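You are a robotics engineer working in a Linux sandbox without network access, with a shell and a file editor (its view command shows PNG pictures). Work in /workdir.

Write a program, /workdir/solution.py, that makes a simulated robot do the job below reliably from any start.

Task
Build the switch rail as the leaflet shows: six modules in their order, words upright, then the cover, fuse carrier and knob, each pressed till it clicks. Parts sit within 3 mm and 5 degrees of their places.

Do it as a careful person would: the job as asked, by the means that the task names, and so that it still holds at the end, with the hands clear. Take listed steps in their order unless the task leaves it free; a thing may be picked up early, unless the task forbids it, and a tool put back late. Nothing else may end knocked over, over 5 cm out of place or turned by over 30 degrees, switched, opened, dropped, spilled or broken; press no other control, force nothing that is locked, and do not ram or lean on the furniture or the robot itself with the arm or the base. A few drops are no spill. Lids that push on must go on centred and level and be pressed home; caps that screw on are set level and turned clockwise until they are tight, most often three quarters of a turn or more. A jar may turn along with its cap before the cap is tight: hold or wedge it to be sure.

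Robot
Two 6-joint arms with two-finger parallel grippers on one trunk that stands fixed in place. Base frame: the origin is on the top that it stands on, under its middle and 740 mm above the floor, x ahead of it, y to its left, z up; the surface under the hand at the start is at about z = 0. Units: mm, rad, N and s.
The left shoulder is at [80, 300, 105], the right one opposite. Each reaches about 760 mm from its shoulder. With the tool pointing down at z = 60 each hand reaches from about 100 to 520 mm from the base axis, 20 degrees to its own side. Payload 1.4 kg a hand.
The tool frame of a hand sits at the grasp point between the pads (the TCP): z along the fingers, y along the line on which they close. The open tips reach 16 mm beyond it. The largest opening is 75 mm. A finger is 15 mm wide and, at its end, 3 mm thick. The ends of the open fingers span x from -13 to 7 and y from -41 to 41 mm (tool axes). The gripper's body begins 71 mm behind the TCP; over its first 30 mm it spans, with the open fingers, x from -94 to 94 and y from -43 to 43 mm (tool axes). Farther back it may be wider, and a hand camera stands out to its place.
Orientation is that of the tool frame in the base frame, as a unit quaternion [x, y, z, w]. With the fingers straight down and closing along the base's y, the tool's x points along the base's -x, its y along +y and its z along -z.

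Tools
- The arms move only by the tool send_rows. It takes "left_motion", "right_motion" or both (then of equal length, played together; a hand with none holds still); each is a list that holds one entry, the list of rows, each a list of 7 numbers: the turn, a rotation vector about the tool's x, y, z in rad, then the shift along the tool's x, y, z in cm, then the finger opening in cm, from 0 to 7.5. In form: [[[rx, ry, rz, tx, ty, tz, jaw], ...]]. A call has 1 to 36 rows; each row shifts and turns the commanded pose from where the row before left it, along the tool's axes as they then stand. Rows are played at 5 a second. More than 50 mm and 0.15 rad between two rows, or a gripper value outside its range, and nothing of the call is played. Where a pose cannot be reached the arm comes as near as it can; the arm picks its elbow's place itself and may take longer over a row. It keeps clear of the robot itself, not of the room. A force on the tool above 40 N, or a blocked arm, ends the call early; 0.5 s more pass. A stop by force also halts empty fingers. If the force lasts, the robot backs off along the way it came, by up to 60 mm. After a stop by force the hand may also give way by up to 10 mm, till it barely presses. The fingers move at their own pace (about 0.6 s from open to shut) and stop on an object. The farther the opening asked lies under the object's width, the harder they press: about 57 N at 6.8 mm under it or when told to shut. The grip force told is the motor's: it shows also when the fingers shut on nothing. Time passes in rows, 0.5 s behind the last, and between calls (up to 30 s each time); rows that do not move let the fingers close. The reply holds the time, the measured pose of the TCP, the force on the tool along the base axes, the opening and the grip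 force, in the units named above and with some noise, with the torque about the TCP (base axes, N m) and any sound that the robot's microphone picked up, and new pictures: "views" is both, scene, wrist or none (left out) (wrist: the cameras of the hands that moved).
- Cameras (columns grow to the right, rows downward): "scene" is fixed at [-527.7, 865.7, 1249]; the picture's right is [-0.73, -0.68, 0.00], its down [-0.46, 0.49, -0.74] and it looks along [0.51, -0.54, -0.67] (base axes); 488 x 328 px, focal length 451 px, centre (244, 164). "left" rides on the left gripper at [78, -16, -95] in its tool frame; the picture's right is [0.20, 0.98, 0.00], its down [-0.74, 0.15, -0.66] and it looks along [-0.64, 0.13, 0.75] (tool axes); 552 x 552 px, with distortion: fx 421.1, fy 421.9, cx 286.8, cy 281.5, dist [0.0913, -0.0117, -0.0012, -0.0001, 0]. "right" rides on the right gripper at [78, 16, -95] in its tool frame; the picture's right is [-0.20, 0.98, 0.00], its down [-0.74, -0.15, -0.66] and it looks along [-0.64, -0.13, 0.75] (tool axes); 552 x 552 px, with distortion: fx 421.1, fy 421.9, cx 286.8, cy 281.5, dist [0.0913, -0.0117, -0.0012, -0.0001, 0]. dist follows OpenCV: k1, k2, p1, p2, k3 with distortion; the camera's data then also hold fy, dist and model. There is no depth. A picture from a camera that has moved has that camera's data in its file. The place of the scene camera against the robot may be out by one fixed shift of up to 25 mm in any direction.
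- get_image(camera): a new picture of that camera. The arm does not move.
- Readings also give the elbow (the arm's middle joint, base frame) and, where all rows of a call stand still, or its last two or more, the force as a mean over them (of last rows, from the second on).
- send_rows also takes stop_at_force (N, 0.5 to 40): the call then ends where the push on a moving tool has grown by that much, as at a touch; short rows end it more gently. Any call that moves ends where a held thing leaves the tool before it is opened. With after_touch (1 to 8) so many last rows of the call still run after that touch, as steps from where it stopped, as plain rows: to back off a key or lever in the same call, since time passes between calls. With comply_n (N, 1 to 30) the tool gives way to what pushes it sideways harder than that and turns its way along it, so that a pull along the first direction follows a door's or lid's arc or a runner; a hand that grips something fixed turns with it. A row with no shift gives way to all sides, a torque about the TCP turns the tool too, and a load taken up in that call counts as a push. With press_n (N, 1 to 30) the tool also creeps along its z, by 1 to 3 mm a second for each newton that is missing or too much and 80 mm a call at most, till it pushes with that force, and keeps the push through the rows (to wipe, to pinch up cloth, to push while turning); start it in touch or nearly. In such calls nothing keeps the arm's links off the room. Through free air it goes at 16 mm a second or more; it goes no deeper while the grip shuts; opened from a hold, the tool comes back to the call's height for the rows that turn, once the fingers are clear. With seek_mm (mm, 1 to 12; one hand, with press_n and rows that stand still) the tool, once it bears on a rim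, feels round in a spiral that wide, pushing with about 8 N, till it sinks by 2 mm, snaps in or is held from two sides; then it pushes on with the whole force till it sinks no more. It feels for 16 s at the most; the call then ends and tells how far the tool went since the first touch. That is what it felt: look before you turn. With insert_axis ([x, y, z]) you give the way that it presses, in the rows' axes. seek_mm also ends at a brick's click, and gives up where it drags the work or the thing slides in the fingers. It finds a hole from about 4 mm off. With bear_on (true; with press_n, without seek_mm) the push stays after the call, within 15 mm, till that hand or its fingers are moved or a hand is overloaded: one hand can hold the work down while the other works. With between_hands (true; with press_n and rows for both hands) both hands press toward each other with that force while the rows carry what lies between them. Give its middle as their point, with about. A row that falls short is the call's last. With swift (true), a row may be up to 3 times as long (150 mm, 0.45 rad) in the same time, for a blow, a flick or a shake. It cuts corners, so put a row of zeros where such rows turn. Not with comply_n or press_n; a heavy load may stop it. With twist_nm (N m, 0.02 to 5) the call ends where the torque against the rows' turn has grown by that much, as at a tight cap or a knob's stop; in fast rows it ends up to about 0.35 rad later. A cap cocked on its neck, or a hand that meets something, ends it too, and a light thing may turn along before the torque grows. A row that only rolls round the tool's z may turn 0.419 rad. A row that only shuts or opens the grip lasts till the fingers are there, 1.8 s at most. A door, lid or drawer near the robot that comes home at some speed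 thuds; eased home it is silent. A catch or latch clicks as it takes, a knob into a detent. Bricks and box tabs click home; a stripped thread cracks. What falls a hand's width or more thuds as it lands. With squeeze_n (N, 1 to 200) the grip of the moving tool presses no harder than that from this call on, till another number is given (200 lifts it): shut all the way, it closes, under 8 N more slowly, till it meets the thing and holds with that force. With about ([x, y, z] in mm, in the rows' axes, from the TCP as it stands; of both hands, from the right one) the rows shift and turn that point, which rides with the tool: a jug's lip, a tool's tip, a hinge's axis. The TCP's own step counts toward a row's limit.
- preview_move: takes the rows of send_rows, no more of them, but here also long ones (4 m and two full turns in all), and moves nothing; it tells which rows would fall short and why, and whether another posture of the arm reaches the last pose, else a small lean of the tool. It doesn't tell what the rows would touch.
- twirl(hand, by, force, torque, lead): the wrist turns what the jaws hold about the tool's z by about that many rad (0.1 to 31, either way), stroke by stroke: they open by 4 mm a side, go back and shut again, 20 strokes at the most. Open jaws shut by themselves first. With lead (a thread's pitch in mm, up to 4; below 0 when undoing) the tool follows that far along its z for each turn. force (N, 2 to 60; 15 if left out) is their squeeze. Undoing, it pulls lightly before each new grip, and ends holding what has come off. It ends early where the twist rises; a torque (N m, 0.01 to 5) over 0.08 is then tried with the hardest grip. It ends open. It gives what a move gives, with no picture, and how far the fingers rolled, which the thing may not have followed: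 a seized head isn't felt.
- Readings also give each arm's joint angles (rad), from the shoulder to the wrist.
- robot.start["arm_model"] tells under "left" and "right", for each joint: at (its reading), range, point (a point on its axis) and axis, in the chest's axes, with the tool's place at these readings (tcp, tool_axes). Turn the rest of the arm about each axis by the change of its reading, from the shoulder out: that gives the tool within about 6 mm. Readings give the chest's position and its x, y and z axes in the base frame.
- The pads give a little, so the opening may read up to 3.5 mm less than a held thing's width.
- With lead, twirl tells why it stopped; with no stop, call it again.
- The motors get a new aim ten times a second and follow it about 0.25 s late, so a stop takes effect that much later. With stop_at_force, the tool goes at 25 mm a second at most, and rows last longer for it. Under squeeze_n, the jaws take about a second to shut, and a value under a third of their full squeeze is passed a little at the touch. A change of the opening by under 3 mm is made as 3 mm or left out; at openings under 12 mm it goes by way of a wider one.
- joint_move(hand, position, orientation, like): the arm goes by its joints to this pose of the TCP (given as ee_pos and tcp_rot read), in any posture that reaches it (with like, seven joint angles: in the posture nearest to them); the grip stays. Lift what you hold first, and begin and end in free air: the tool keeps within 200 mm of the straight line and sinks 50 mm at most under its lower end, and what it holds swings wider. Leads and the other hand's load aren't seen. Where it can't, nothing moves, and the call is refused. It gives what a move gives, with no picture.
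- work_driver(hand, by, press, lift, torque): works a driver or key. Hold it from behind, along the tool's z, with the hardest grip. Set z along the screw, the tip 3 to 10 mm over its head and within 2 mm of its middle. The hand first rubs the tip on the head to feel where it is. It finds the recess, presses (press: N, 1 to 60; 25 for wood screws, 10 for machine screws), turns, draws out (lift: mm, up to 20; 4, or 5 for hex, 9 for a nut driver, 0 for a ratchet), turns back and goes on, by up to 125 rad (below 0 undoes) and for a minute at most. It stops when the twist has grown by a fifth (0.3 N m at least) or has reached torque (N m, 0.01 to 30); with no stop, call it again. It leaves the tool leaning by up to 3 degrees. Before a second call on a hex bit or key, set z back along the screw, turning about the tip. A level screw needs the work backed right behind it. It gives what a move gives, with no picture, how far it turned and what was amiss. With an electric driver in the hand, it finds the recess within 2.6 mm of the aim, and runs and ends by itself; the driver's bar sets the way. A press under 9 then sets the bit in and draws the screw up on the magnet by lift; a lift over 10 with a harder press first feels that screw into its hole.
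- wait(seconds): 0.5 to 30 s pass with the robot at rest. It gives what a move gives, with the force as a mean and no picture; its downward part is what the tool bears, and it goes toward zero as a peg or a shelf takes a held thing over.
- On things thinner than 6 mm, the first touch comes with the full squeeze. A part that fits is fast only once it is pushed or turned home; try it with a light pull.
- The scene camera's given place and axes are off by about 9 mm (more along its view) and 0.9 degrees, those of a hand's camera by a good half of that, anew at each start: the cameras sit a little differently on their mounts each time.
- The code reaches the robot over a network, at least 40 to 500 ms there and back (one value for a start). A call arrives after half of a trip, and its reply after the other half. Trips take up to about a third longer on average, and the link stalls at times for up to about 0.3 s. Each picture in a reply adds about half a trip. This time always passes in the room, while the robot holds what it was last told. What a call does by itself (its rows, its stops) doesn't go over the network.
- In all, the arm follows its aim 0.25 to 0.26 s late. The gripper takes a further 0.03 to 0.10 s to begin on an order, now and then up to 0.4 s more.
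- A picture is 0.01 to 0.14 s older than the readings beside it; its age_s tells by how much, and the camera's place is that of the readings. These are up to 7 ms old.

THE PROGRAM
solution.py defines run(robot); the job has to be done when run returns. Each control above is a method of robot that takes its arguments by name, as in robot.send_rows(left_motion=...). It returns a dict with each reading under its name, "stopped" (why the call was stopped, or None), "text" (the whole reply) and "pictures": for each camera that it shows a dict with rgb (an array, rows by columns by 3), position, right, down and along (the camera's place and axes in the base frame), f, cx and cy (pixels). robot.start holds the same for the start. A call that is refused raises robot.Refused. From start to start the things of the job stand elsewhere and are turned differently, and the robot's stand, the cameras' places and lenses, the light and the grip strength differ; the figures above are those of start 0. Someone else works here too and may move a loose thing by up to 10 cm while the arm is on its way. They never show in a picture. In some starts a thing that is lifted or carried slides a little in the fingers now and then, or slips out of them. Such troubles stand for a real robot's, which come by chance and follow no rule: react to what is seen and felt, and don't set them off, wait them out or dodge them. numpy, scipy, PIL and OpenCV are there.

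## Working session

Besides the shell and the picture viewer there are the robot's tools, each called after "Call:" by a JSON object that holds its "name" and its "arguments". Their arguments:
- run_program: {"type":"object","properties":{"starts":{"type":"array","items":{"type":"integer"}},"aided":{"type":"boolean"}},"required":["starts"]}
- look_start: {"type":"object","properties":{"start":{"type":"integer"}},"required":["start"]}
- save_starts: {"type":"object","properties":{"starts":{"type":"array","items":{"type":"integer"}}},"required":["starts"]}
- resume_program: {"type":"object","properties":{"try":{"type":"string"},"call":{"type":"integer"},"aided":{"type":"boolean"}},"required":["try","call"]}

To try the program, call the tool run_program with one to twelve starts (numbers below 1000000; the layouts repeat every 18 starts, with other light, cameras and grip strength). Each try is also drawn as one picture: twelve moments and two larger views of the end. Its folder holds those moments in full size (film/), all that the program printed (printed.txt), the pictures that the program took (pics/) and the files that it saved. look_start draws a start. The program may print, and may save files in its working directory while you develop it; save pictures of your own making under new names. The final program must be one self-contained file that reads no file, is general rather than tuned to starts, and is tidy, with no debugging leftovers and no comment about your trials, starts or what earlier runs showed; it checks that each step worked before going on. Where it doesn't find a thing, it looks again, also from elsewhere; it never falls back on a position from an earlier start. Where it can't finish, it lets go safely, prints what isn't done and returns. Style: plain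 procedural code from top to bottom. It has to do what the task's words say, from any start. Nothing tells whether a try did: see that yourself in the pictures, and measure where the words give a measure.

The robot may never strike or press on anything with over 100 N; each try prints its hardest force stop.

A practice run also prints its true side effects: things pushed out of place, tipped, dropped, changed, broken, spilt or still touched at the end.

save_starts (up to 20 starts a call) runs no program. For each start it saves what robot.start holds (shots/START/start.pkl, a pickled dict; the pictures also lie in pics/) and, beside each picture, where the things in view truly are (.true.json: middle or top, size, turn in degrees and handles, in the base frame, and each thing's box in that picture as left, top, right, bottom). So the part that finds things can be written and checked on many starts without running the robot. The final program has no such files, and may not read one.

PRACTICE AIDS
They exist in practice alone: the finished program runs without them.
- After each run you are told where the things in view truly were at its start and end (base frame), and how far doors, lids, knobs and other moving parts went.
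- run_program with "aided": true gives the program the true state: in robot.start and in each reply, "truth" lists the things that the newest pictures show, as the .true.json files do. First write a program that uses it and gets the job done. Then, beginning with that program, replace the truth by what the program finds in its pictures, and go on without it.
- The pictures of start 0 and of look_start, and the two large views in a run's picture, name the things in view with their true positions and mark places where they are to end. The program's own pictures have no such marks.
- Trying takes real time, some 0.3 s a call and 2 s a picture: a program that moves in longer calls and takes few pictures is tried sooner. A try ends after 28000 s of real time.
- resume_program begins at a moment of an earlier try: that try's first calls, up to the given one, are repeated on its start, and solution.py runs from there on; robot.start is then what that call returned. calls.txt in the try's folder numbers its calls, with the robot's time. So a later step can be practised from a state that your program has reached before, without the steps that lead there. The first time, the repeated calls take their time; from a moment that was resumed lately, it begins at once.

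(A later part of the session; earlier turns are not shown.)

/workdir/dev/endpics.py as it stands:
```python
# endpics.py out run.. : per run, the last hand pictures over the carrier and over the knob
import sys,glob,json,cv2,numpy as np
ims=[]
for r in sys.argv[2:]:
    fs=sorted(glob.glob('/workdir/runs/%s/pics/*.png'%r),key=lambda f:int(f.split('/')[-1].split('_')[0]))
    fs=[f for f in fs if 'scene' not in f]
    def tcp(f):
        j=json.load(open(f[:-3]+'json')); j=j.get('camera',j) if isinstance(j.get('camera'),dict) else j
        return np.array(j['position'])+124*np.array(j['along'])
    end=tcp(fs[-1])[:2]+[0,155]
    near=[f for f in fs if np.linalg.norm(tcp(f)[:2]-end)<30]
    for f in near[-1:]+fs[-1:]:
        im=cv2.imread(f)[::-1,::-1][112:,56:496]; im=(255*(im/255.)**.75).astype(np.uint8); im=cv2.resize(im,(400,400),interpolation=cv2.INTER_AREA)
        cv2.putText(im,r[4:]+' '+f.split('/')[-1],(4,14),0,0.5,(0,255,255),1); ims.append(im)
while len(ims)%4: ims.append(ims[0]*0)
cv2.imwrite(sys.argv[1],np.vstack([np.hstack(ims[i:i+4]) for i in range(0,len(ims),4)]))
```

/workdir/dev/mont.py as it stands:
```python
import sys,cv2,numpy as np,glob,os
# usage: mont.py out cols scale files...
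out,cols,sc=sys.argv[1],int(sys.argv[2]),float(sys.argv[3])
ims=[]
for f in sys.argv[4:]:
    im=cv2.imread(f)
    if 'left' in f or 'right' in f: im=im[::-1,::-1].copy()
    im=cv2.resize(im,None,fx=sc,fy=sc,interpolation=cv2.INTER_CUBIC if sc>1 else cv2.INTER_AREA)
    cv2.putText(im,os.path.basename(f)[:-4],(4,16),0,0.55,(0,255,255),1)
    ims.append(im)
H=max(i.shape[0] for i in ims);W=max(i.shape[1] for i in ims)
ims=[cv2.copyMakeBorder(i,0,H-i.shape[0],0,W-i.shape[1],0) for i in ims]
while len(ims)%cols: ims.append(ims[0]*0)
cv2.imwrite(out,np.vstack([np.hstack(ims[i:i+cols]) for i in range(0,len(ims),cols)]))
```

View /workdir/dev/v/a.png

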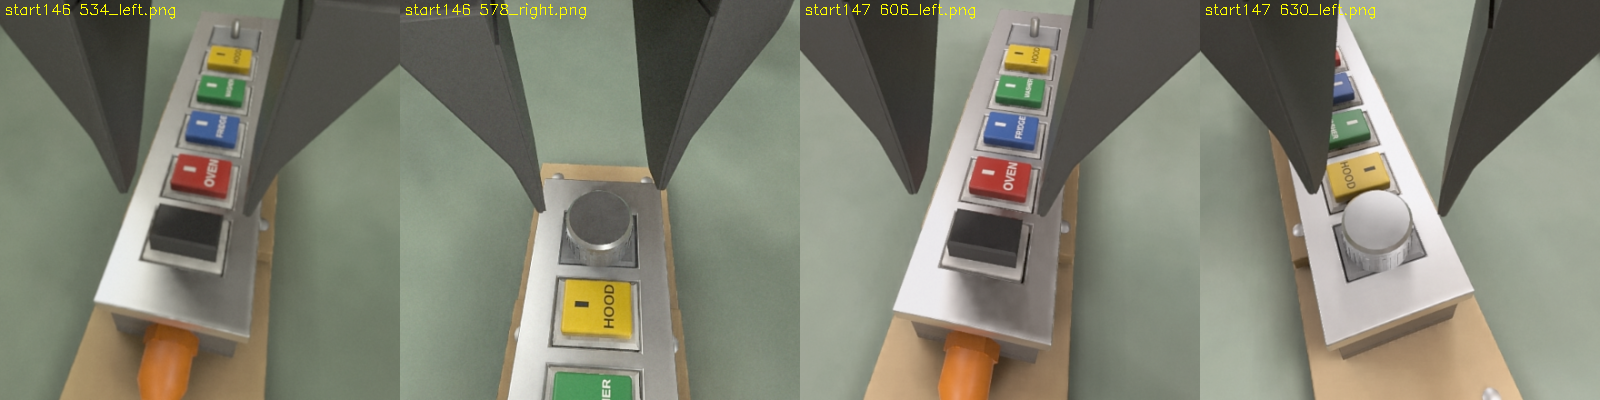

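Call:
{"name": "run_program", "arguments": {"starts": [148,149,150,151,153,154,155,156,157,158]}}

```text
start 148: the program ran to its end; ended at 1587 s after 639 calls; force stops 0; side effects: none; picture: runs/058_start148/film.png
truly, at the start (base frame, mm): white fuse module middle [170.0, -84.0, 17.0], turned -179.0 degrees; red oven module middle [265.0, -336.0, 14.0], turned -35.0 degrees; blue fridge module middle [345.0, -228.0, 14.0], turned 83.0 degrees; green washer module middle [338.0, -346.0, 14.0], turned -4.0 degrees; yellow hood module middle [242.0, 218.0, 14.0], turned -112.0 degrees; grey dimmer module middle [351.0, 107.0, 14.0], turned -96.0 degrees; switch rail cover middle [428.0, -300.0, 4.0], turned -90.0 degrees; black fuse carrier middle [147.0, -219.0, 10.0], turned -138.0 degrees; dimmer knob middle [51.0, 144.0, 9.0], turned -6.0 degrees; rail housing carton middle [465.0, 410.0, 30.0], turned -92.0 degrees; switch rail leaflet middle [574.0, -90.0, 133.0], turned -90.0 degrees; rail module carton middle [465.0, -590.0, 30.0], turned -88.0 degrees
truly, at the end (base frame, mm): red oven module middle [250.0, -43.0, 40.0], turned -90.0 degrees; blue fridge module middle [250.0, -75.0, 40.0], turned -90.0 degrees; green washer module middle [250.0, -106.0, 40.0], turned -90.0 degrees; yellow hood module middle [250.0, -137.0, 40.0], turned -90.0 degrees; switch rail cover middle [250.0, -90.0, 48.0], turned 90.0 degrees; black fuse carrier middle [250.0, -13.0, 55.0], turned -89.0 degrees; dimmer knob middle [250.0, -168.0, 62.0], turned 35.0 degrees; rail housing carton middle [465.0, 410.0, 30.0], turned -92.0 degrees; rail module carton middle [465.0, -590.0, 30.0], turned -88.0 degrees
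Trying again: the blue fridge module is not where it was.
Trying again: the right hand did not get there (stopped in row 7 (right hand): the held thing left the tool; the commanded pose is now the measured one).
Trying again: the green washer module lies the other way round.
Trying again: the right hand did not get there (stopped in row 8 (right hand): the held thing left the tool; the commanded pose is now the measured one).
Trying again: the knob lies the other way round.
All nine parts are fitted.

start 149: the program ran to its end; ended at 987 s after 458 calls; force stops 0; side effects: none; picture: runs/058_start149/film.png
truly, at the start (base frame, mm): white fuse module middle [407.0, -464.0, 17.0], turned 103.0 degrees; blue fridge module middle [342.0, 129.0, 14.0], turned -7.0 degrees; green washer module middle [390.0, -341.0, 14.0], turned -117.0 degrees; yellow hood module middle [192.0, -174.0, 14.0], turned -47.0 degrees; grey dimmer module middle [95.0, 89.0, 14.0], turned -52.0 degrees; switch rail cover middle [429.0, -84.0, 4.0], turned 78.0 degrees; black fuse carrier middle [279.0, -312.0, 10.0], turned 8.0 degrees; dimmer knob middle [212.0, -56.0, 9.0], turned 98.0 degrees; rail housing carton middle [515.0, 360.0, 30.0], turned -92.0 degrees; switch rail leaflet middle [603.0, -236.0, 133.0], turned -88.0 degrees; rail module carton middle [515.0, -640.0, 30.0], turned -88.0 degrees
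truly, at the end (base frame, mm): white fuse module middle [300.0, -63.0, 37.0], turned -90.0 degrees; red oven module middle [300.0, -94.0, 40.0], turned -90.0 degrees; blue fridge module middle [300.0, -125.0, 40.0], turned -90.0 degrees; green washer module middle [300.0, -156.0, 40.0], turned -90.0 degrees; yellow hood module middle [300.0, -187.0, 40.0], turned -90.0 degrees; grey dimmer module middle [300.0, -217.0, 43.0], turned -90.0 degrees; switch rail cover middle [300.0, -140.0, 48.0], turned 90.0 degrees; black fuse carrier middle [300.0, -63.0, 55.0], turned 90.0 degrees; dimmer knob middle [300.0, -217.0, 62.0], turned 57.0 degrees; rail housing carton middle [515.0, 360.0, 30.0], turned -92.0 degrees; rail module carton middle [515.0, -640.0, 30.0], turned -88.0 degrees; switch rail leaflet middle [603.0, -236.0, 133.0], turned -88.0 degrees
All nine parts are fitted.

start 150: the program ran to its end; ended at 1368 s after 631 calls; force stops 0; side effects: none; picture: runs/058_start150/film.png
truly, at the start (base frame, mm): white fuse module middle [335.0, -371.0, 17.0], turned 97.0 degrees; red oven module middle [139.0, -191.0, 14.0], turned -43.0 degrees; blue fridge module middle [401.0, 138.0, 14.0], turned -19.0 degrees; green washer module middle [316.0, -305.0, 14.0], turned -15.0 degrees; yellow hood module middle [368.0, -12.0, 14.0], turned 99.0 degrees; grey dimmer module middle [271.0, 322.0, 14.0], turned -91.0 degrees; switch rail cover middle [466.0, -101.0, 4.0], turned 89.0 degrees; black fuse carrier middle [383.0, -108.0, 10.0], turned -10.0 degrees; dimmer knob middle [483.0, 238.0, 9.0], turned -91.0 degrees; rail module carton middle [515.0, -490.0, 30.0], turned -88.0 degrees; rail housing carton middle [515.0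, 510.0, 30.0], turned -92.0 degrees; switch rail leaflet middle [624.0, 10.0, 133.0], turned -90.0 degrees
truly, at the end (base frame, mm): red oven module middle [300.0, 57.0, 40.0], turned -90.0 degrees; blue fridge module middle [300.0, 26.0, 40.0], turned -90.0 degrees; green washer module middle [300.0, -6.0, 40.0], turned -90.0 degrees; yellow hood module middle [300.0, -36.0, 40.0], turned -90.0 degrees; grey dimmer module middle [300.0, -68.0, 43.0], turned -90.0 degrees; switch rail cover middle [300.0, 10.0, 48.0], turned 90.0 degrees; black fuse carrier middle [301.0, 88.0, 55.0], turned -90.0 degrees; dimmer knob middle [300.0, -68.0, 62.0], turned 85.0 degrees; rail module carton middle [515.0, -490.0, 30.0], turned -88.0 degrees; rail housing carton middle [515.0, 510.0, 30.0], turned -92.0 degrees
Trying again: the white fuse module is not where it was.
Trying again: the right hand did not get there (stopped in row 20 (right hand): the held thing left the tool; the commanded pose is now the measured one).
Trying again: the yellow hood module lies the other way round.
All nine parts are fitted.

start 151: the program ran to its end; ended at 1754 s after 684 calls; force stops 0; side effects: none; picture: runs/058_start151/film.png
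truly, at the start (base frame, mm): white fuse module middle [390.0, -131.0, 17.0], turned 137.0 degrees; red oven module middle [145.0, -224.0, 14.0], turned 35.0 degrees; blue fridge module middle [235.0, 140.0, 14.0], turned -35.0 degrees; green washer module middle [140.0, -139.0, 14.0], turned 161.0 degrees; yellow hood module middle [401.0, 331.0, 14.0], turned -131.0 degrees; grey dimmer module middle [365.0, 52.0, 14.0], turned -39.0 degrees; switch rail cover middle [370.0, -268.0, 4.0], turned 173.0 degrees; black fuse carrier middle [350.0, -378.0, 10.0], turned -21.0 degrees; dimmer knob middle [436.0, 67.0, 9.0], turned -21.0 degrees; rail housing carton middle [515.0, 460.0, 30.0], turned -92.0 degrees; rail module carton middle [515.0, -540.0, 30.0], turned -88.0 degrees; switch rail leaflet middle [624.0, -40.0, 133.0], turned -90.0 degrees
truly, at the end (base frame, mm): white fuse module middle [300.0, 38.0, 37.0], turned -90.0 degrees; red oven module middle [300.0, 6.0, 40.0], turned -90.0 degrees; blue fridge module middle [300.0, -24.0, 40.0], turned -90.0 degrees; green washer module middle [300.0, -55.0, 40.0], turned -90.0 degrees; yellow hood module middle [300.0, -87.0, 40.0], turned -90.0 degrees; grey dimmer module middle [300.0, -117.0, 43.0], turned 90.0 degrees; switch rail cover middle [300.0, -40.0, 48.0], turned 90.0 degrees; black fuse carrier middle [300.0, 38.0, 55.0], turned -90.0 degrees; dimmer knob middle [300.0, -117.0, 62.0], turned -37.0 degrees; rail housing carton middle [515.0, 460.0, 30.0], turned -92.0 degrees; rail module carton middle [515.0, -540.0, 30.0], turned -88.0 degrees
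Trying again: the grey dimmer module is not where it was.
Trying again: the right hand did not get there (stopped in row 14 (right hand): the held thing left the tool; the commanded pose is now the measured one).
Trying again: the cover did not come along.
Trying again: the cover is not where it was.
Trying again: the left hand did not get there (stopped in row 7 (left hand): the held thing left the tool; the commanded pose is now the measured one).
Trying again: the left hand does not get there.
All nine parts are fitted.

start 153: the program ran to its end; ended at 1158 s after 550 calls; force stops 0; side effects: none; picture: runs/058_start153/film.png
truly, at the start (base frame, mm): white fuse module middle [165.0, -173.0, 17.0], turned -96.0 degrees; red oven module middle [288.0, -293.0, 14.0], turned -74.0 degrees; blue fridge module middle [309.0, 343.0, 14.0], turned 73.0 degrees; green washer module middle [366.0, -189.0, 14.0], turned 107.0 degrees; yellow hood module middle [347.0, 242.0, 14.0], turned -16.0 degrees; grey dimmer module middle [241.0, -113.0, 14.0], turned 151.0 degrees; switch rail cover middle [406.0, 46.0, 4.0], turned -93.0 degrees; black fuse carrier middle [157.0, -34.0, 10.0], turned 70.0 degrees; dimmer knob middle [303.0, 126.0, 9.0], turned 57.0 degrees; rail housing carton middle [515.0, 460.0, 30.0], turned -92.0 degrees; rail module carton middle [515.0, -540.0, 30.0], turned -88.0 degrees; switch rail leaflet middle [608.0, -49.0, 133.0], turned -93.0 degrees
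truly, at the end (base frame, mm): white fuse module middle [300.0, 38.0, 37.0], turned -90.0 degrees; red oven module middle [300.0, 6.0, 40.0], turned -90.0 degrees; blue fridge module middle [300.0, -24.0, 40.0], turned -90.0 degrees; green washer module middle [300.0, -55.0, 40.0], turned -90.0 degrees; yellow hood module middle [300.0, -86.0, 40.0], turned -90.0 degrees; switch rail cover middle [300.0, -40.0, 48.0], turned -90.0 degrees; black fuse carrier middle [300.0, 38.0, 55.0], turned 90.0 degrees; dimmer knob middle [300.0, -117.0, 62.0], turned 24.0 degrees; rail module carton middle [515.0, -540.0, 30.0], turned -88.0 degrees; rail housing carton middle [515.0, 460.0, 30.0], turned -92.0 degrees
Trying again: the right hand does not get there.
Trying again: the fingers did not close properly on the knob.
All nine parts are fitted.

start 154: the program ran to its end; ended at 1327 s after 584 calls; force stops 0; side effects: none; picture: runs/058_start154/film.png
truly, at the start (base frame, mm): white fuse module middle [234.0, -344.0, 17.0], turned 11.0 degrees; blue fridge module middle [448.0, 141.0, 14.0], turned 169.0 degrees; green washer module middle [287.0, -261.0, 14.0], turned 180.0 degrees; yellow hood module middle [288.0, 254.0, 14.0], turned -7.0 degrees; grey dimmer module middle [132.0, 164.0, 14.0], turned 68.0 degrees; switch rail cover middle [358.0, -27.0, 4.0], turned -78.0 degrees; black fuse carrier middle [195.0, -57.0, 10.0], turned -39.0 degrees; dimmer knob middle [153.0, 44.0, 9.0], turned 120.0 degrees; rail housing carton middle [465.0, 410.0, 30.0], turned -92.0 degrees; switch rail leaflet middle [553.0, -157.0, 133.0], turned -87.0 degrees; rail module carton middle [465.0, -590.0, 30.0], turned -88.0 degrees
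truly, at the end (base frame, mm): white fuse module middle [250.0, -12.0, 37.0], turned 90.0 degrees; red oven module middle [250.0, -43.0, 40.0], turned -90.0 degrees; blue fridge module middle [250.0, -75.0, 40.0], turned -90.0 degrees; green washer module middle [250.0, -105.0, 40.0], turned -90.0 degrees; yellow hood module middle [250.0, -137.0, 40.0], turned -90.0 degrees; grey dimmer module middle [250.0, -167.0, 43.0], turned -90.0 degrees; switch rail cover middle [250.0, -90.0, 48.0], turned -90.0 degrees; black fuse carrier middle [250.0, -12.0, 55.0], turned 90.0 degrees; dimmer knob middle [250.0, -167.0, 62.0], turned -151.0 degrees; rail housing carton middle [465.0, 410.0, 30.0], turned -92.0 degrees; rail module carton middle [465.0, -590.0, 30.0], turned -88.0 degrees
Trying again: the red oven module is not where it was.
Trying again: the right hand did not get there (stopped in row 23 (right hand): the held thing left the tool; the commanded pose is now the measured one).
Trying again: the right hand did not get there (stopped in row 7 (right hand): the held thing left the tool; the commanded pose is now the measured one).
All nine parts are fitted.

start 155: the program ran to its end; ended at 1328 s after 553 calls; force stops 0; side effects: none; picture: runs/058_start155/film.png
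truly, at the start (base frame, mm): white fuse module middle [179.0, -32.0, 17.0], turned 89.0 degrees; red oven module middle [358.0, -196.0, 14.0], turned -41.0 degrees; blue fridge module middle [110.0, 54.0, 14.0], turned 147.0 degrees; green washer module middle [108.0, -156.0, 14.0], turned -30.0 degrees; yellow hood module middle [250.0, 217.0, 14.0], turned 20.0 degrees; grey dimmer module middle [401.0, 213.0, 14.0], turned -162.0 degrees; switch rail cover middle [357.0, 41.0, 4.0], turned -97.0 degrees; black fuse carrier middle [192.0, -105.0, 10.0], turned 144.0 degrees; dimmer knob middle [248.0, 292.0, 9.0], turned -31.0 degrees; rail module carton middle [465.0, -490.0, 30.0], turned -88.0 degrees; rail housing carton middle [465.0, 510.0, 30.0], turned -92.0 degrees; switch rail leaflet middle [574.0, 10.0, 133.0], turned -90.0 degrees
truly, at the end (base frame, mm): red oven module middle [250.0, 56.0, 40.0], turned -90.0 degrees; blue fridge module middle [250.0, 26.0, 40.0], turned -90.0 degrees; green washer module middle [250.0, -6.0, 40.0], turned -90.0 degrees; yellow hood module middle [250.0, -36.0, 40.0], turned -90.0 degrees; grey dimmer module middle [250.0, -68.0, 43.0], turned 90.0 degrees; switch rail cover middle [250.0, 10.0, 48.0], turned -90.0 degrees; black fuse carrier middle [250.0, 88.0, 55.0], turned 90.0 degrees; dimmer knob middle [250.0, -68.0, 62.0], turned -96.0 degrees; rail module carton middle [465.0, -490.0, 30.0], turned -88.0 degrees; rail housing carton middle [465.0, 510.0, 30.0], turned -92.0 degrees
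Trying again: the blue fridge module lies differently.
Trying again: the right hand did not get there (stopped in row 27 (right hand): the held thing left the tool; the commanded pose is now the measured one).
Trying again: the cover did not come along.
All nine parts are fitted.

start 156: the program ran to its end; ended at 1021 s after 490 calls; force stops 0; side effects: none; picture: runs/058_start156/film.png
truly, at the start (base frame, mm): white fuse module middle [352.0, -262.0, 17.0], turned -13.0 degrees; red oven module middle [184.0, -153.0, 14.0], turned -15.0 degrees; blue fridge module middle [155.0, 33.0, 14.0], turned -2.0 degrees; green washer module middle [236.0, -392.0, 14.0], turned -135.0 degrees; yellow hood module middle [306.0, 230.0, 14.0], turned -107.0 degrees; grey dimmer module middle [228.0, 120.0, 14.0], turned 108.0 degrees; switch rail cover middle [382.0, -104.0, 4.0], turned 116.0 degrees; black fuse carrier middle [373.0, -362.0, 10.0], turned 8.0 degrees; dimmer knob middle [319.0, 88.0, 9.0], turned 46.0 degrees; rail housing carton middle [465.0, 410.0, 30.0], turned -92.0 degrees; switch rail leaflet middle [574.0, -97.0, 133.0], turned -90.0 degrees; rail module carton middle [465.0, -590.0, 30.0], turned -88.0 degrees
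truly, at the end (base frame, mm): red oven module middle [250.0, -44.0, 40.0], turned -90.0 degrees; blue fridge module middle [250.0, -75.0, 40.0], turned -90.0 degrees; grey dimmer module middle [250.0, -167.0, 43.0], turned -90.0 degrees; switch rail cover middle [250.0, -90.0, 48.0], turned -90.0 degrees; black fuse carrier middle [250.0, -12.0, 55.0], turned 90.0 degrees; dimmer knob middle [250.0, -167.0, 62.0], turned 166.0 degrees; rail housing carton middle [465.0, 410.0, 30.0], turned -92.0 degrees; rail module carton middle [465.0, -590.0, 30.0], turned -88.0 degrees
All nine parts are fitted.

start 157: the program ran to its end; ended at 1240 s after 573 calls; force stops 0; side effects: none; picture: runs/058_start157/film.png
truly, at the start (base frame, mm): white fuse module middle [482.0, -104.0, 17.0], turned 19.0 degrees; red oven module middle [410.0, -270.0, 14.0], turned -96.0 degrees; blue fridge module middle [190.0, -220.0, 14.0], turned 143.0 degrees; green washer module middle [203.0, -318.0, 14.0], turned -161.0 degrees; yellow hood module middle [226.0, -115.0, 14.0], turned 95.0 degrees; switch rail cover middle [402.0, -79.0, 4.0], turned -92.0 degrees; black fuse carrier middle [407.0, -351.0, 10.0], turned 174.0 degrees; dimmer knob middle [247.0, 24.0, 9.0], turned -98.0 degrees; rail housing carton middle [515.0, 360.0, 30.0], turned -92.0 degrees; switch rail leaflet middle [618.0, -89.0, 133.0], turned -90.0 degrees; rail module carton middle [515.0, -640.0, 30.0], turned -88.0 degrees
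truly, at the end (base frame, mm): red oven module middle [300.0, -94.0, 40.0], turned -90.0 degrees; blue fridge module middle [300.0, -125.0, 40.0], turned -90.0 degrees; green washer module middle [300.0, -156.0, 40.0], turned -90.0 degrees; yellow hood module middle [300.0, -187.0, 40.0], turned -90.0 degrees; switch rail cover middle [300.0, -140.0, 48.0], turned -90.0 degrees; black fuse carrier middle [300.0, -62.0, 55.0], turned -90.0 degrees; dimmer knob middle [300.0, -218.0, 62.0], turned 57.0 degrees; rail housing carton middle [515.0, 360.0, 30.0], turned -92.0 degrees; rail module carton middle [515.0, -640.0, 30.0], turned -88.0 degrees
Trying again: the yellow hood module is not where it was.
Trying again: the right hand did not get there (stopped in row 5 (right hand): the held thing left the tool; the commanded pose is now the measured one).
Trying again: the right hand did not get there (stopped in row 6 (right hand): the held thing left the tool; the commanded pose is now the measured one).
Trying again: the right hand did not get there (stopped in row 18 (right hand): the held thing left the tool; the commanded pose is now the measured one).
Trying again: the cover did not come along.
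All nine parts are fitted.

start 158: the program ran to its end; ended at 1703 s after 783 calls; force stops 0; side effects: none; picture: runs/058_start158/film.png
truly, at the start (base frame, mm): white fuse module middle [274.0, -280.0, 17.0], turned 72.0 degrees; red oven module middle [223.0, -171.0, 14.0], turned -21.0 degrees; blue fridge module middle [115.0, 82.0, 14.0], turned -129.0 degrees; yellow hood module middle [372.0, 360.0, 14.0], turned -87.0 degrees; grey dimmer module middle [287.0, 262.0, 14.0], turned 10.0 degrees; switch rail cover middle [397.0, 129.0, 4.0], turned -90.0 degrees; black fuse carrier middle [107.0, -165.0, 10.0], turned -6.0 degrees; dimmer knob middle [481.0, 285.0, 9.0], turned -68.0 degrees; rail module carton middle [515.0, -440.0, 30.0], turned -88.0 degrees; rail housing carton middle [515.0, 560.0, 30.0], turned -92.0 degrees; switch rail leaflet middle [624.0, 60.0, 133.0], turned -90.0 degrees
truly, at the end (base frame, mm): red oven module middle [300.0, 107.0, 40.0], turned -90.0 degrees; blue fridge module middle [300.0, 75.0, 40.0], turned -90.0 degrees; green washer module middle [300.0, 44.0, 40.0], turned -90.0 degrees; yellow hood module middle [300.0, 13.0, 40.0], turned -90.0 degrees; grey dimmer module middle [300.0, -18.0, 43.0], turned 90.0 degrees; switch rail cover middle [300.0, 60.0, 48.0], turned -90.0 degrees; dimmer knob middle [300.0, -18.0, 62.0], turned -131.0 degrees; rail module carton middle [515.0, -440.0, 30.0], turned -88.0 degrees; rail housing carton middle [515.0, 560.0, 30.0], turned -92.0 degrees
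Trying again: the green washer module is not where it was.
Trying again: the right hand did not get there (stopped in row 6 (right hand): the held thing left the tool; the commanded pose is now the measured one).
Trying again: the left hand did not get there (stopped in row 36 (left hand): the held thing left the tool; the commanded pose is now the measured one).
Trying again: the green washer module did not come along.
Trying again: the left hand did not get there (stopped in row 10 (left hand): the held thing left the tool; the commanded pose is now the measured one).
Trying again: the green washer module lies the other way round.
Trying again: the left hand did not get there (stopped in row 9 (left hand): the held thing left the tool; the commanded pose is now the measured one).
Trying again: the left hand did not get there (stopped in row 21 (left hand): the held thing left the tool; the commanded pose is now the measured one).
All nine parts are fitted.
```

```bash
cd /workdir; cp solution.py dev/final_058.py; python3 dev/endpics.py dev/v/a.png 058_start148 058_start149 058_start150 058_start151 058_start153 058_start154 && python3 dev/endpics.py dev/v/b.png 058_start155 058_start156 058_start157 058_start158 && echo ok; for s in 148 149 150 151 153 154 155 156 157 158; do echo $s $(grep -c "left the tool" runs/058_start$s/printed.txt) $(grep -c "did not come along" runs/058_start$s/printed.txt); done
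```

```text
ok
148 2 0
149 0 0
150 1 0
151 2 1
153 0 0
154 2 0
155 1 1
156 0 0
157 3 1
158 5 1
```

View /workdir/dev/v/a.png

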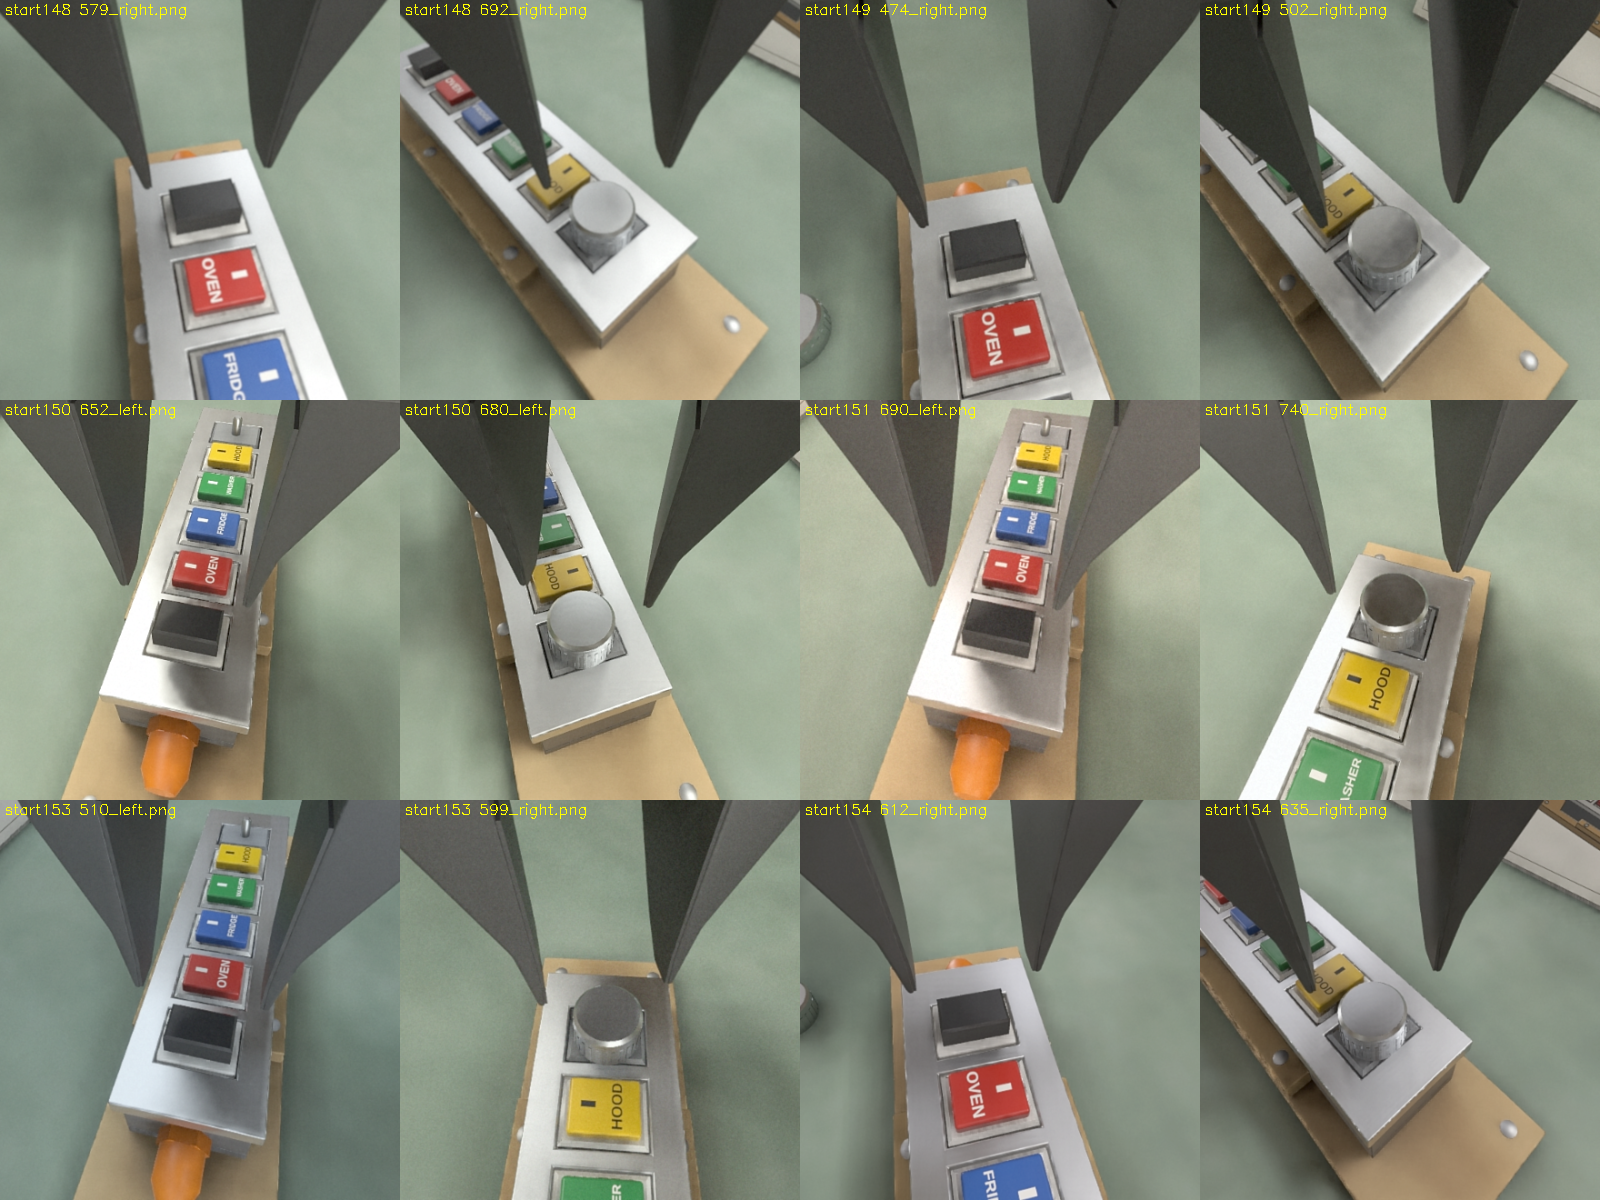

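View /workdir/dev/v/b.png

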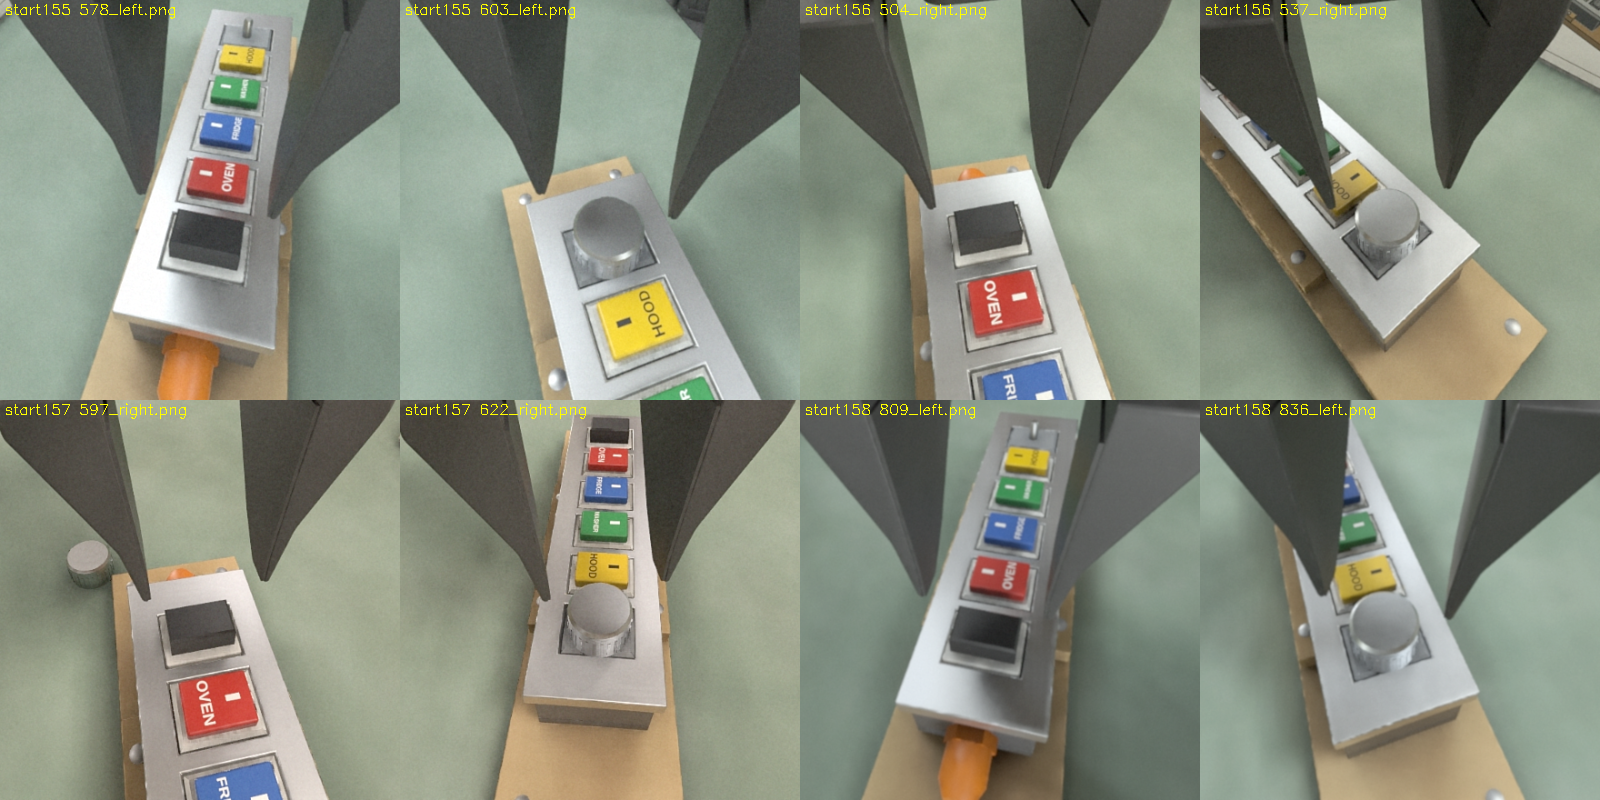

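```bash
cd /workdir; python3 dev/mont.py dev/v/a.png 4 0.7 $(ls runs/058_start156/pics/*.png | sort -t/ -k4 -n | awk -F/ '{split($4,a,"_"); if (a[1]+0>=455 && a[1]+0<=492) print}' | tail -8) && echo ok; sed -n 1,293p solution.py
```

```text
ok
"""Builds the appliance switch rail: six modules, the cover, the fuse carrier and the knob.

The hand cameras are calibrated on the fingers and the arms on the rail. Every part is found by
fitting its shape to the pictures, regrasped on the mat until it can be taken from above the right
way round, steered into its seat by sight and pressed till it clicks. Units: mm, rad and N.
"""
from contextlib import suppress
from itertools import islice, product

import cv2
import numpy as np
from scipy.optimize import minimize
from scipy.sparse.csgraph import dijkstra
from scipy.spatial import cKDTree
from scipy.spatial.transform import Rotation

DEG = np.pi / 180
HANDS = ("left", "right")
OTHER = {"left": "right", "right": "left"}
DOWN = np.diag([-1.0, 1.0, -1.0])
TIP = 16


class Setback(Exception):
    """A step did not work out; the caller looks again and plans anew."""


class Lost(Setback):
    """A part is not where it was thought to be."""


class Unseen(Setback):
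    """A part does not show anywhere on the mat."""


# ---------------------------------------------------------------- poses

def spin(axis, angle):
    """Rotation matrices about the x (0), y (1) or z (2) axis."""
    angle = np.asarray(angle, float)
    i, j = (axis + 1) % 3, (axis + 2) % 3
    R = np.zeros(angle.shape + (3, 3))
    R[..., axis, axis] = 1
    R[..., i, i] = R[..., j, j] = np.cos(angle)
    R[..., j, i], R[..., i, j] = np.sin(angle), -np.sin(angle)
    return R


def turn(vector):
    return Rotation.from_rotvec(vector).as_matrix()


def rotvec(R):
    return Rotation.from_matrix(R).as_rotvec()


def frame(R=np.eye(3), p=(0, 0, 0)):
    """The 4 by 4 poses with rotations R and positions p."""
    R, p = np.asarray(R), np.asarray(p)
    M = np.zeros(np.broadcast_shapes(R.shape[:-2], p.shape[:-1]) + (4, 4))
    M[..., :3, :3], M[..., :3, 3], M[..., 3, 3] = R, p, 1
    return M


def shift(x=0, y=0, z=0):
    return frame(p=(x, y, z))


HALF_TURN = frame(spin(2, np.pi))


def inv(M):
    return np.linalg.inv(M)


def apply(M, points):
    """The points (n, 3) as moved by one pose or by each of many."""
    points = np.asarray(points, float)
    if points.ndim == 1:
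        return M[..., :3, :3] @ points + M[..., :3, 3]
    return points @ np.swapaxes(M[..., :3, :3], -1, -2) + M[..., None, :3, 3]


def nudge(M, step, pivot):
    """M shifted by step[:3] and turned by step[3:] about the pivot."""
    R = turn(step[3:])
    return frame(R, pivot - R @ pivot + step[:3]) @ M


def offset(A, B, at=(0, 0, 0)):
    """The shift (of their own point `at`) and the turn that take pose A to pose B."""
    return np.r_[apply(B, at) - apply(A, at), rotvec(B[:3, :3] @ A[:3, :3].T)]


def size(vector):
    return float(np.linalg.norm(vector))


def in_batches(function, items, count):
    """The function's results for the items, worked out so many at a time to spare memory."""
    return np.concatenate([function(items[first:first + count]) for first in range(0, len(items), count)])


# ---------------------------------------------------------------- shapes

(MAT, BLACK, WHITE, GREY, RED, BLUE, GREEN, YELLOW, WOOD, CARD, ORANGE, SLATE, PAPER, METAL,
 LIT_BLACK, LIT_WHITE, LIT_GREY, DIM_WHITE, DIM_GREY, MIRROR) = range(20)

# Mean and spread of log brightness, greenness and warmth, each against the mat's.
PAINTS = np.array([
    [[-0.15, 0.000, 0.00], [0.45, 0.022, 0.045]],
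    [[-1.10, -0.100, -0.01], [0.45, 0.050, 0.075]],
    [[0.25, -0.107, 0.035], [0.40, 0.026, 0.055]],
    [[-0.15, -0.112, -0.02], [0.35, 0.026, 0.055]],
    [[-0.60, -0.480, 0.95], [0.45, 0.140, 0.300]],
    [[-0.45, -0.170, -0.80], [0.45, 0.060, 0.260]],
    [[-0.40, 0.450, -0.18], [0.45, 0.170, 0.130]],
    [[-0.35, 0.390, 1.40], [0.45, 0.140, 0.330]],
    [[-0.20, -0.047, 0.50], [0.45, 0.030, 0.100]],
    [[-0.25, -0.110, 0.68], [0.45, 0.040, 0.170]],
    [[-0.20, -0.200, 1.35], [0.45, 0.090, 0.300]],
    [[-0.30, -0.120, -0.04], [0.35, 0.026, 0.055]],
    [[0.15, -0.105, 0.08], [0.40, 0.028, 0.070]],
    [[0.10, -0.112, 0.00], [0.85, 0.030, 0.060]],
    [[-0.70, -0.115, 0.00], [0.30, 0.035, 0.055]],
    [[0.42, -0.108, 0.03], [0.33, 0.026, 0.055]],
    [[0.05, -0.115, -0.03], [0.28, 0.026, 0.055]],
    [[-0.15, -0.085, 0.045], [0.35, 0.028, 0.055]],
    [[-0.55, -0.085, -0.02], [0.33, 0.030, 0.055]],
    [[-0.30, -0.035, -0.01], [0.65, 0.055, 0.065]]], np.float32)

# What each paint looks like on upright faces and on faces that look up.
SHADES = np.tile(np.arange(len(PAINTS)), (2, 1))
SHADES[0, [WHITE, GREY]] = DIM_WHITE, DIM_GREY
SHADES[1, [BLACK, WHITE, GREY, MIRROR]] = LIT_BLACK, LIT_WHITE, LIT_GREY, METAL


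def solid(low, high, paint, side=None):
    """The convex piece between two matching flat outlines."""
    low, high = np.array(low, float), np.array(high, float)
    corners = np.vstack([low, high])
    cap = np.cross(low[1] - low[0], low[2] - low[1])
    normals = np.vstack([np.cross(np.roll(low, -1, 0) - low, high - low), cap, cap])
    anchors = np.vstack([low, high[0], low[0]])
    outward = np.sign(((anchors - corners.mean(0)) * normals).sum(1))
    normals *= (outward / np.linalg.norm(normals, axis=1))[:, None]
    return dict(corners=corners, normals=normals, offsets=(normals * anchors).sum(1),
                starts=np.vstack([low, high, low]),
                ends=np.vstack([np.roll(low, -1, 0), np.roll(high, -1, 0), high]),
                paints=np.array([paint if side is None else side] * len(low) + [paint] * 2))


def box(sx, sy, z0, z1, paint, side=None, x=0, y=0, taper=0):
    """An sx by sy block from height z0 to z1, its foot drawn in by taper; side is the paint of its sides."""
    signs = np.array([[-1, -1, 0], [1, -1, 0], [1, 1, 0], [-1, 1, 0]])
    outline = signs * [sx / 2, sy / 2, 0]
    return solid(outline - taper * signs + [x, y, z0], outline + [x, y, z1], paint, side)


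def drum(d0, d1, z0, z1, paint, side=None, sides=20):
    """A round piece of diameter d0 at height z0 and d1 at z1."""
    ring = spin(2, np.arange(sides) * 2 * np.pi / sides)[:, :, 0] / 2
    return solid(ring * d0 + [0, 0, z0], ring * d1 + [0, 0, z1], paint, side)


def pierced(sx, sy, hx, hy, places, z0, z1, paint, side=None):
    """A slab with a row of hx by hy holes."""
    bounds = np.r_[-sx / 2, np.add.outer(places, [-hx / 2, hx / 2]).ravel(), sx / 2].reshape(-1, 2)
    return ([box(sx, (sy - hy) / 2, z0, z1, paint, side, y=s * (sy + hy) / 4) for s in (-1, 1)]
            + [box(b - a, hy, z0, z1, paint, side, x=(a + b) / 2) for a, b in bounds])


def moved(pieces, M):
    out = []
    for piece in pieces:
        normals = piece["normals"] @ M[:3, :3].T
        out.append(dict(piece, normals=normals, offsets=piece["offsets"] + normals @ M[:3, 3],
                        **{key: apply(M, piece[key]) for key in ("corners", "starts", "ends")}))
    return out


def corners_of(pieces):
    return np.vstack([piece["corners"] for piece in pieces])


def middle_of(pieces):
    corners = corners_of(pieces)
    return (corners.min(0) + corners.max(0)) / 2


def module(paint, *top):
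    """A module: x across it, y towards the top of its word, z up from its foot."""
    return [box(21.8, 39.8, 0, 1.9, BLACK, taper=1.8), box(21.8, 39.8, 1.9, 21.7, BLACK),
            box(27.9, 45.9, 21.7, 24, paint), *top]


def bezel(paint):
    return [box(24.1, 32.1, 24, 31.4, paint), box(21, 29, 31.4, 33.1, paint, taper=-1.55)]


def fingers(opening):
    """Both fingers in the tool frame, from their sections (z, x from, x to, inside, outside)."""
    sections = [(14, -5, 6, 0, 2.75), (-1.5, -19.2, 5.9, 0.15, 5.65), (-12.8, -29.6, 5.9, 0.9, 7.65),
                (-52.2, -65, 5.9, 3.3, 24.5), (-69.5, -94, 5.9, 3.3, 25)]
    out = []
    for s in (-1, 1):
        rings = [[[x, s * (opening / 2 + y), z] for x, y in ((a, i), (b, i), (b, o), (a, o))]
                 for z, a, b, i, o in sections]
        out += [solid(low, high, BLACK) for low, high in zip(rings, rings[1:])]
    return out


PITCH = 31
BAYS = (np.arange(6) - 2.5) * PITCH
RAIL_TOP = 42
ROCKERS = {"red oven module": RED, "blue fridge module": BLUE,
           "green washer module": GREEN, "yellow hood module": YELLOW}
FUSE, DIMMER = "white fuse module", "grey dimmer module"
COVER, CARRIER, KNOB = "cover", "fuse carrier", "knob"
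MODULES = [FUSE, *ROCKERS, DIMMER]
PARTS = [*MODULES, COVER, CARRIER, KNOB]

SHAPES = {
    FUSE: module(WHITE, *pierced(24, 32, 10.6, 25, [0], 24, 32.5, WHITE)),
    **{name: module(WHITE, *bezel(WHITE), box(18.6, 25.4, 33.1, 38.3, paint))
       for name, paint in ROCKERS.items()},
    DIMMER: module(GREY, *bezel(GREY), drum(5.9, 5.9, 33.1, 45.5, METAL, MIRROR, 12)),
    COVER: pierced(218, 58, 26, 33.8, BAYS, 0, 8, METAL, MIRROR),
    CARRIER: [box(9.8, 24.1, 0, 1.3, BLACK, taper=1.3), box(9.8, 24.1, 1.3, 7.8, BLACK), box(10, 18.2, 1.5, 7.3, CARD),
              box(15.9, 27, 7.8, 18, BLACK), box(13.7, 24.8, 18, 19, BLACK, taper=-1.1)],
    KNOB: [drum(27.4, 27.2, 0, 16.8, METAL, MIRROR), drum(27.2, 24.9, 16.8, 18, METAL, MIRROR)],
    "rail": [*pierced(211.7, 51.9, 22.5, 40.5, BAYS, 12, RAIL_TOP, SLATE, BLACK),
             box(207, 47, 12, RAIL_TOP - 23, BLACK), box(283, 80, 0.5, 12, WOOD),
             *[box(10.8, 47.8, RAIL_TOP, RAIL_TOP + 2, SLATE, BLACK, x=x) for x in (-99.7, 99.7)],
             *[box(119.7, 12.6, 12, 22, WOOD, y=y) for y in (-32.7, 32.7)],
             *moved([drum(15, 20, 0, 22, ORANGE, sides=10)], frame(spin(1, 90 * DEG), (-128, 0, 27.5)))],
    "carton": [box(130, 360, 0, 60, CARD)],
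    "leaflet": [*moved([box(420, 2, 0, 295, PAPER, y=1)], frame(spin(0, -26.1 * DEG))),
                box(420, 193, 0, 2, PAPER, y=96.5)],
}

# Where each part belongs in the rail's frame, whose x runs from the orange gland to the far end.
SEATS = {**{name: shift(x, 0, RAIL_TOP - 22) for name, x in zip(MODULES, BAYS)},
         COVER: shift(0, 0, RAIL_TOP + 2), CARRIER: shift(BAYS[0], 0, RAIL_TOP + 3),
         KNOB: shift(BAYS[5], 0, RAIL_TOP + 11)}


def rests_of(name):
    """The poses in which a part can lie on the mat, upright first."""
    if name in MODULES:
        tilts = [(1, 0), (1, -82.3), (1, 82.3), (0, 82.3), (0, -82.3), (1, 133 if name == DIMMER else 180)]
    elif name == CARRIER:
        tilts = [(1, 0), (1, 90), (1, -90), (1, 70.5), (1, -70.5), (0, 90), (0, -90), (1, 180)]
    else:
        tilts = [(1, 0), (1, 180), (1 if name == KNOB else 0, 90)]
    out = []
    for axis, angle in tilts:
        M = frame(spin(axis, angle * DEG))
        x, y, _ = apply(M, middle_of(SHAPES[name]))
        out.append(shift(-x, -y, -apply(M, corners_of(SHAPES[name]))[:, 2].min()) @ M)
    return np.array(out)


RESTS = {name: rests_of(name) for name in PARTS}
MIDDLES = {name: middle_of(pieces) for name, pieces in SHAPES.items()}


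def nearest_rest(name, pose):
    """The number of the way of lying that is most like the pose."""
    return int(np.argmax(RESTS[name][:, 2, :3] @ pose[2, :3]))


def at_rest(name, pose):
    """The nearest pose in which the part lies on the mat."""
    rest = RESTS[name][nearest_rest(name, pose)]
    R = pose[:3, :3] @ rest[:3, :3].T
    yaw = np.arctan2(R[1, 0] - R[0, 1], R[0, 0] + R[1, 1])
    return frame(spin(2, yaw), apply(pose, MIDDLES[name]) * [1, 1, 0]) @ rest


def perched(name, pose):
    """Whether the part leans on something or lies on top of it."""
    miss = offset(at_rest(name, pose), pose, MIDDLES[name])
    return miss[2] > 14 or size(miss[3:]) > (3 if name == COVER else 7) * DEG


def levelled(name, pose):
    """The pose as it is best remembered; the knob is rolled so that its y axis is level."""
    if name == KNOB and abs(pose[2, 2]) < 0.99:
        pose = pose @ frame(spin(2, np.arctan2(-pose[2, 1], -pose[2, 0])))
    return pose if perched(name, pose) else at_rest(name, pose)
```

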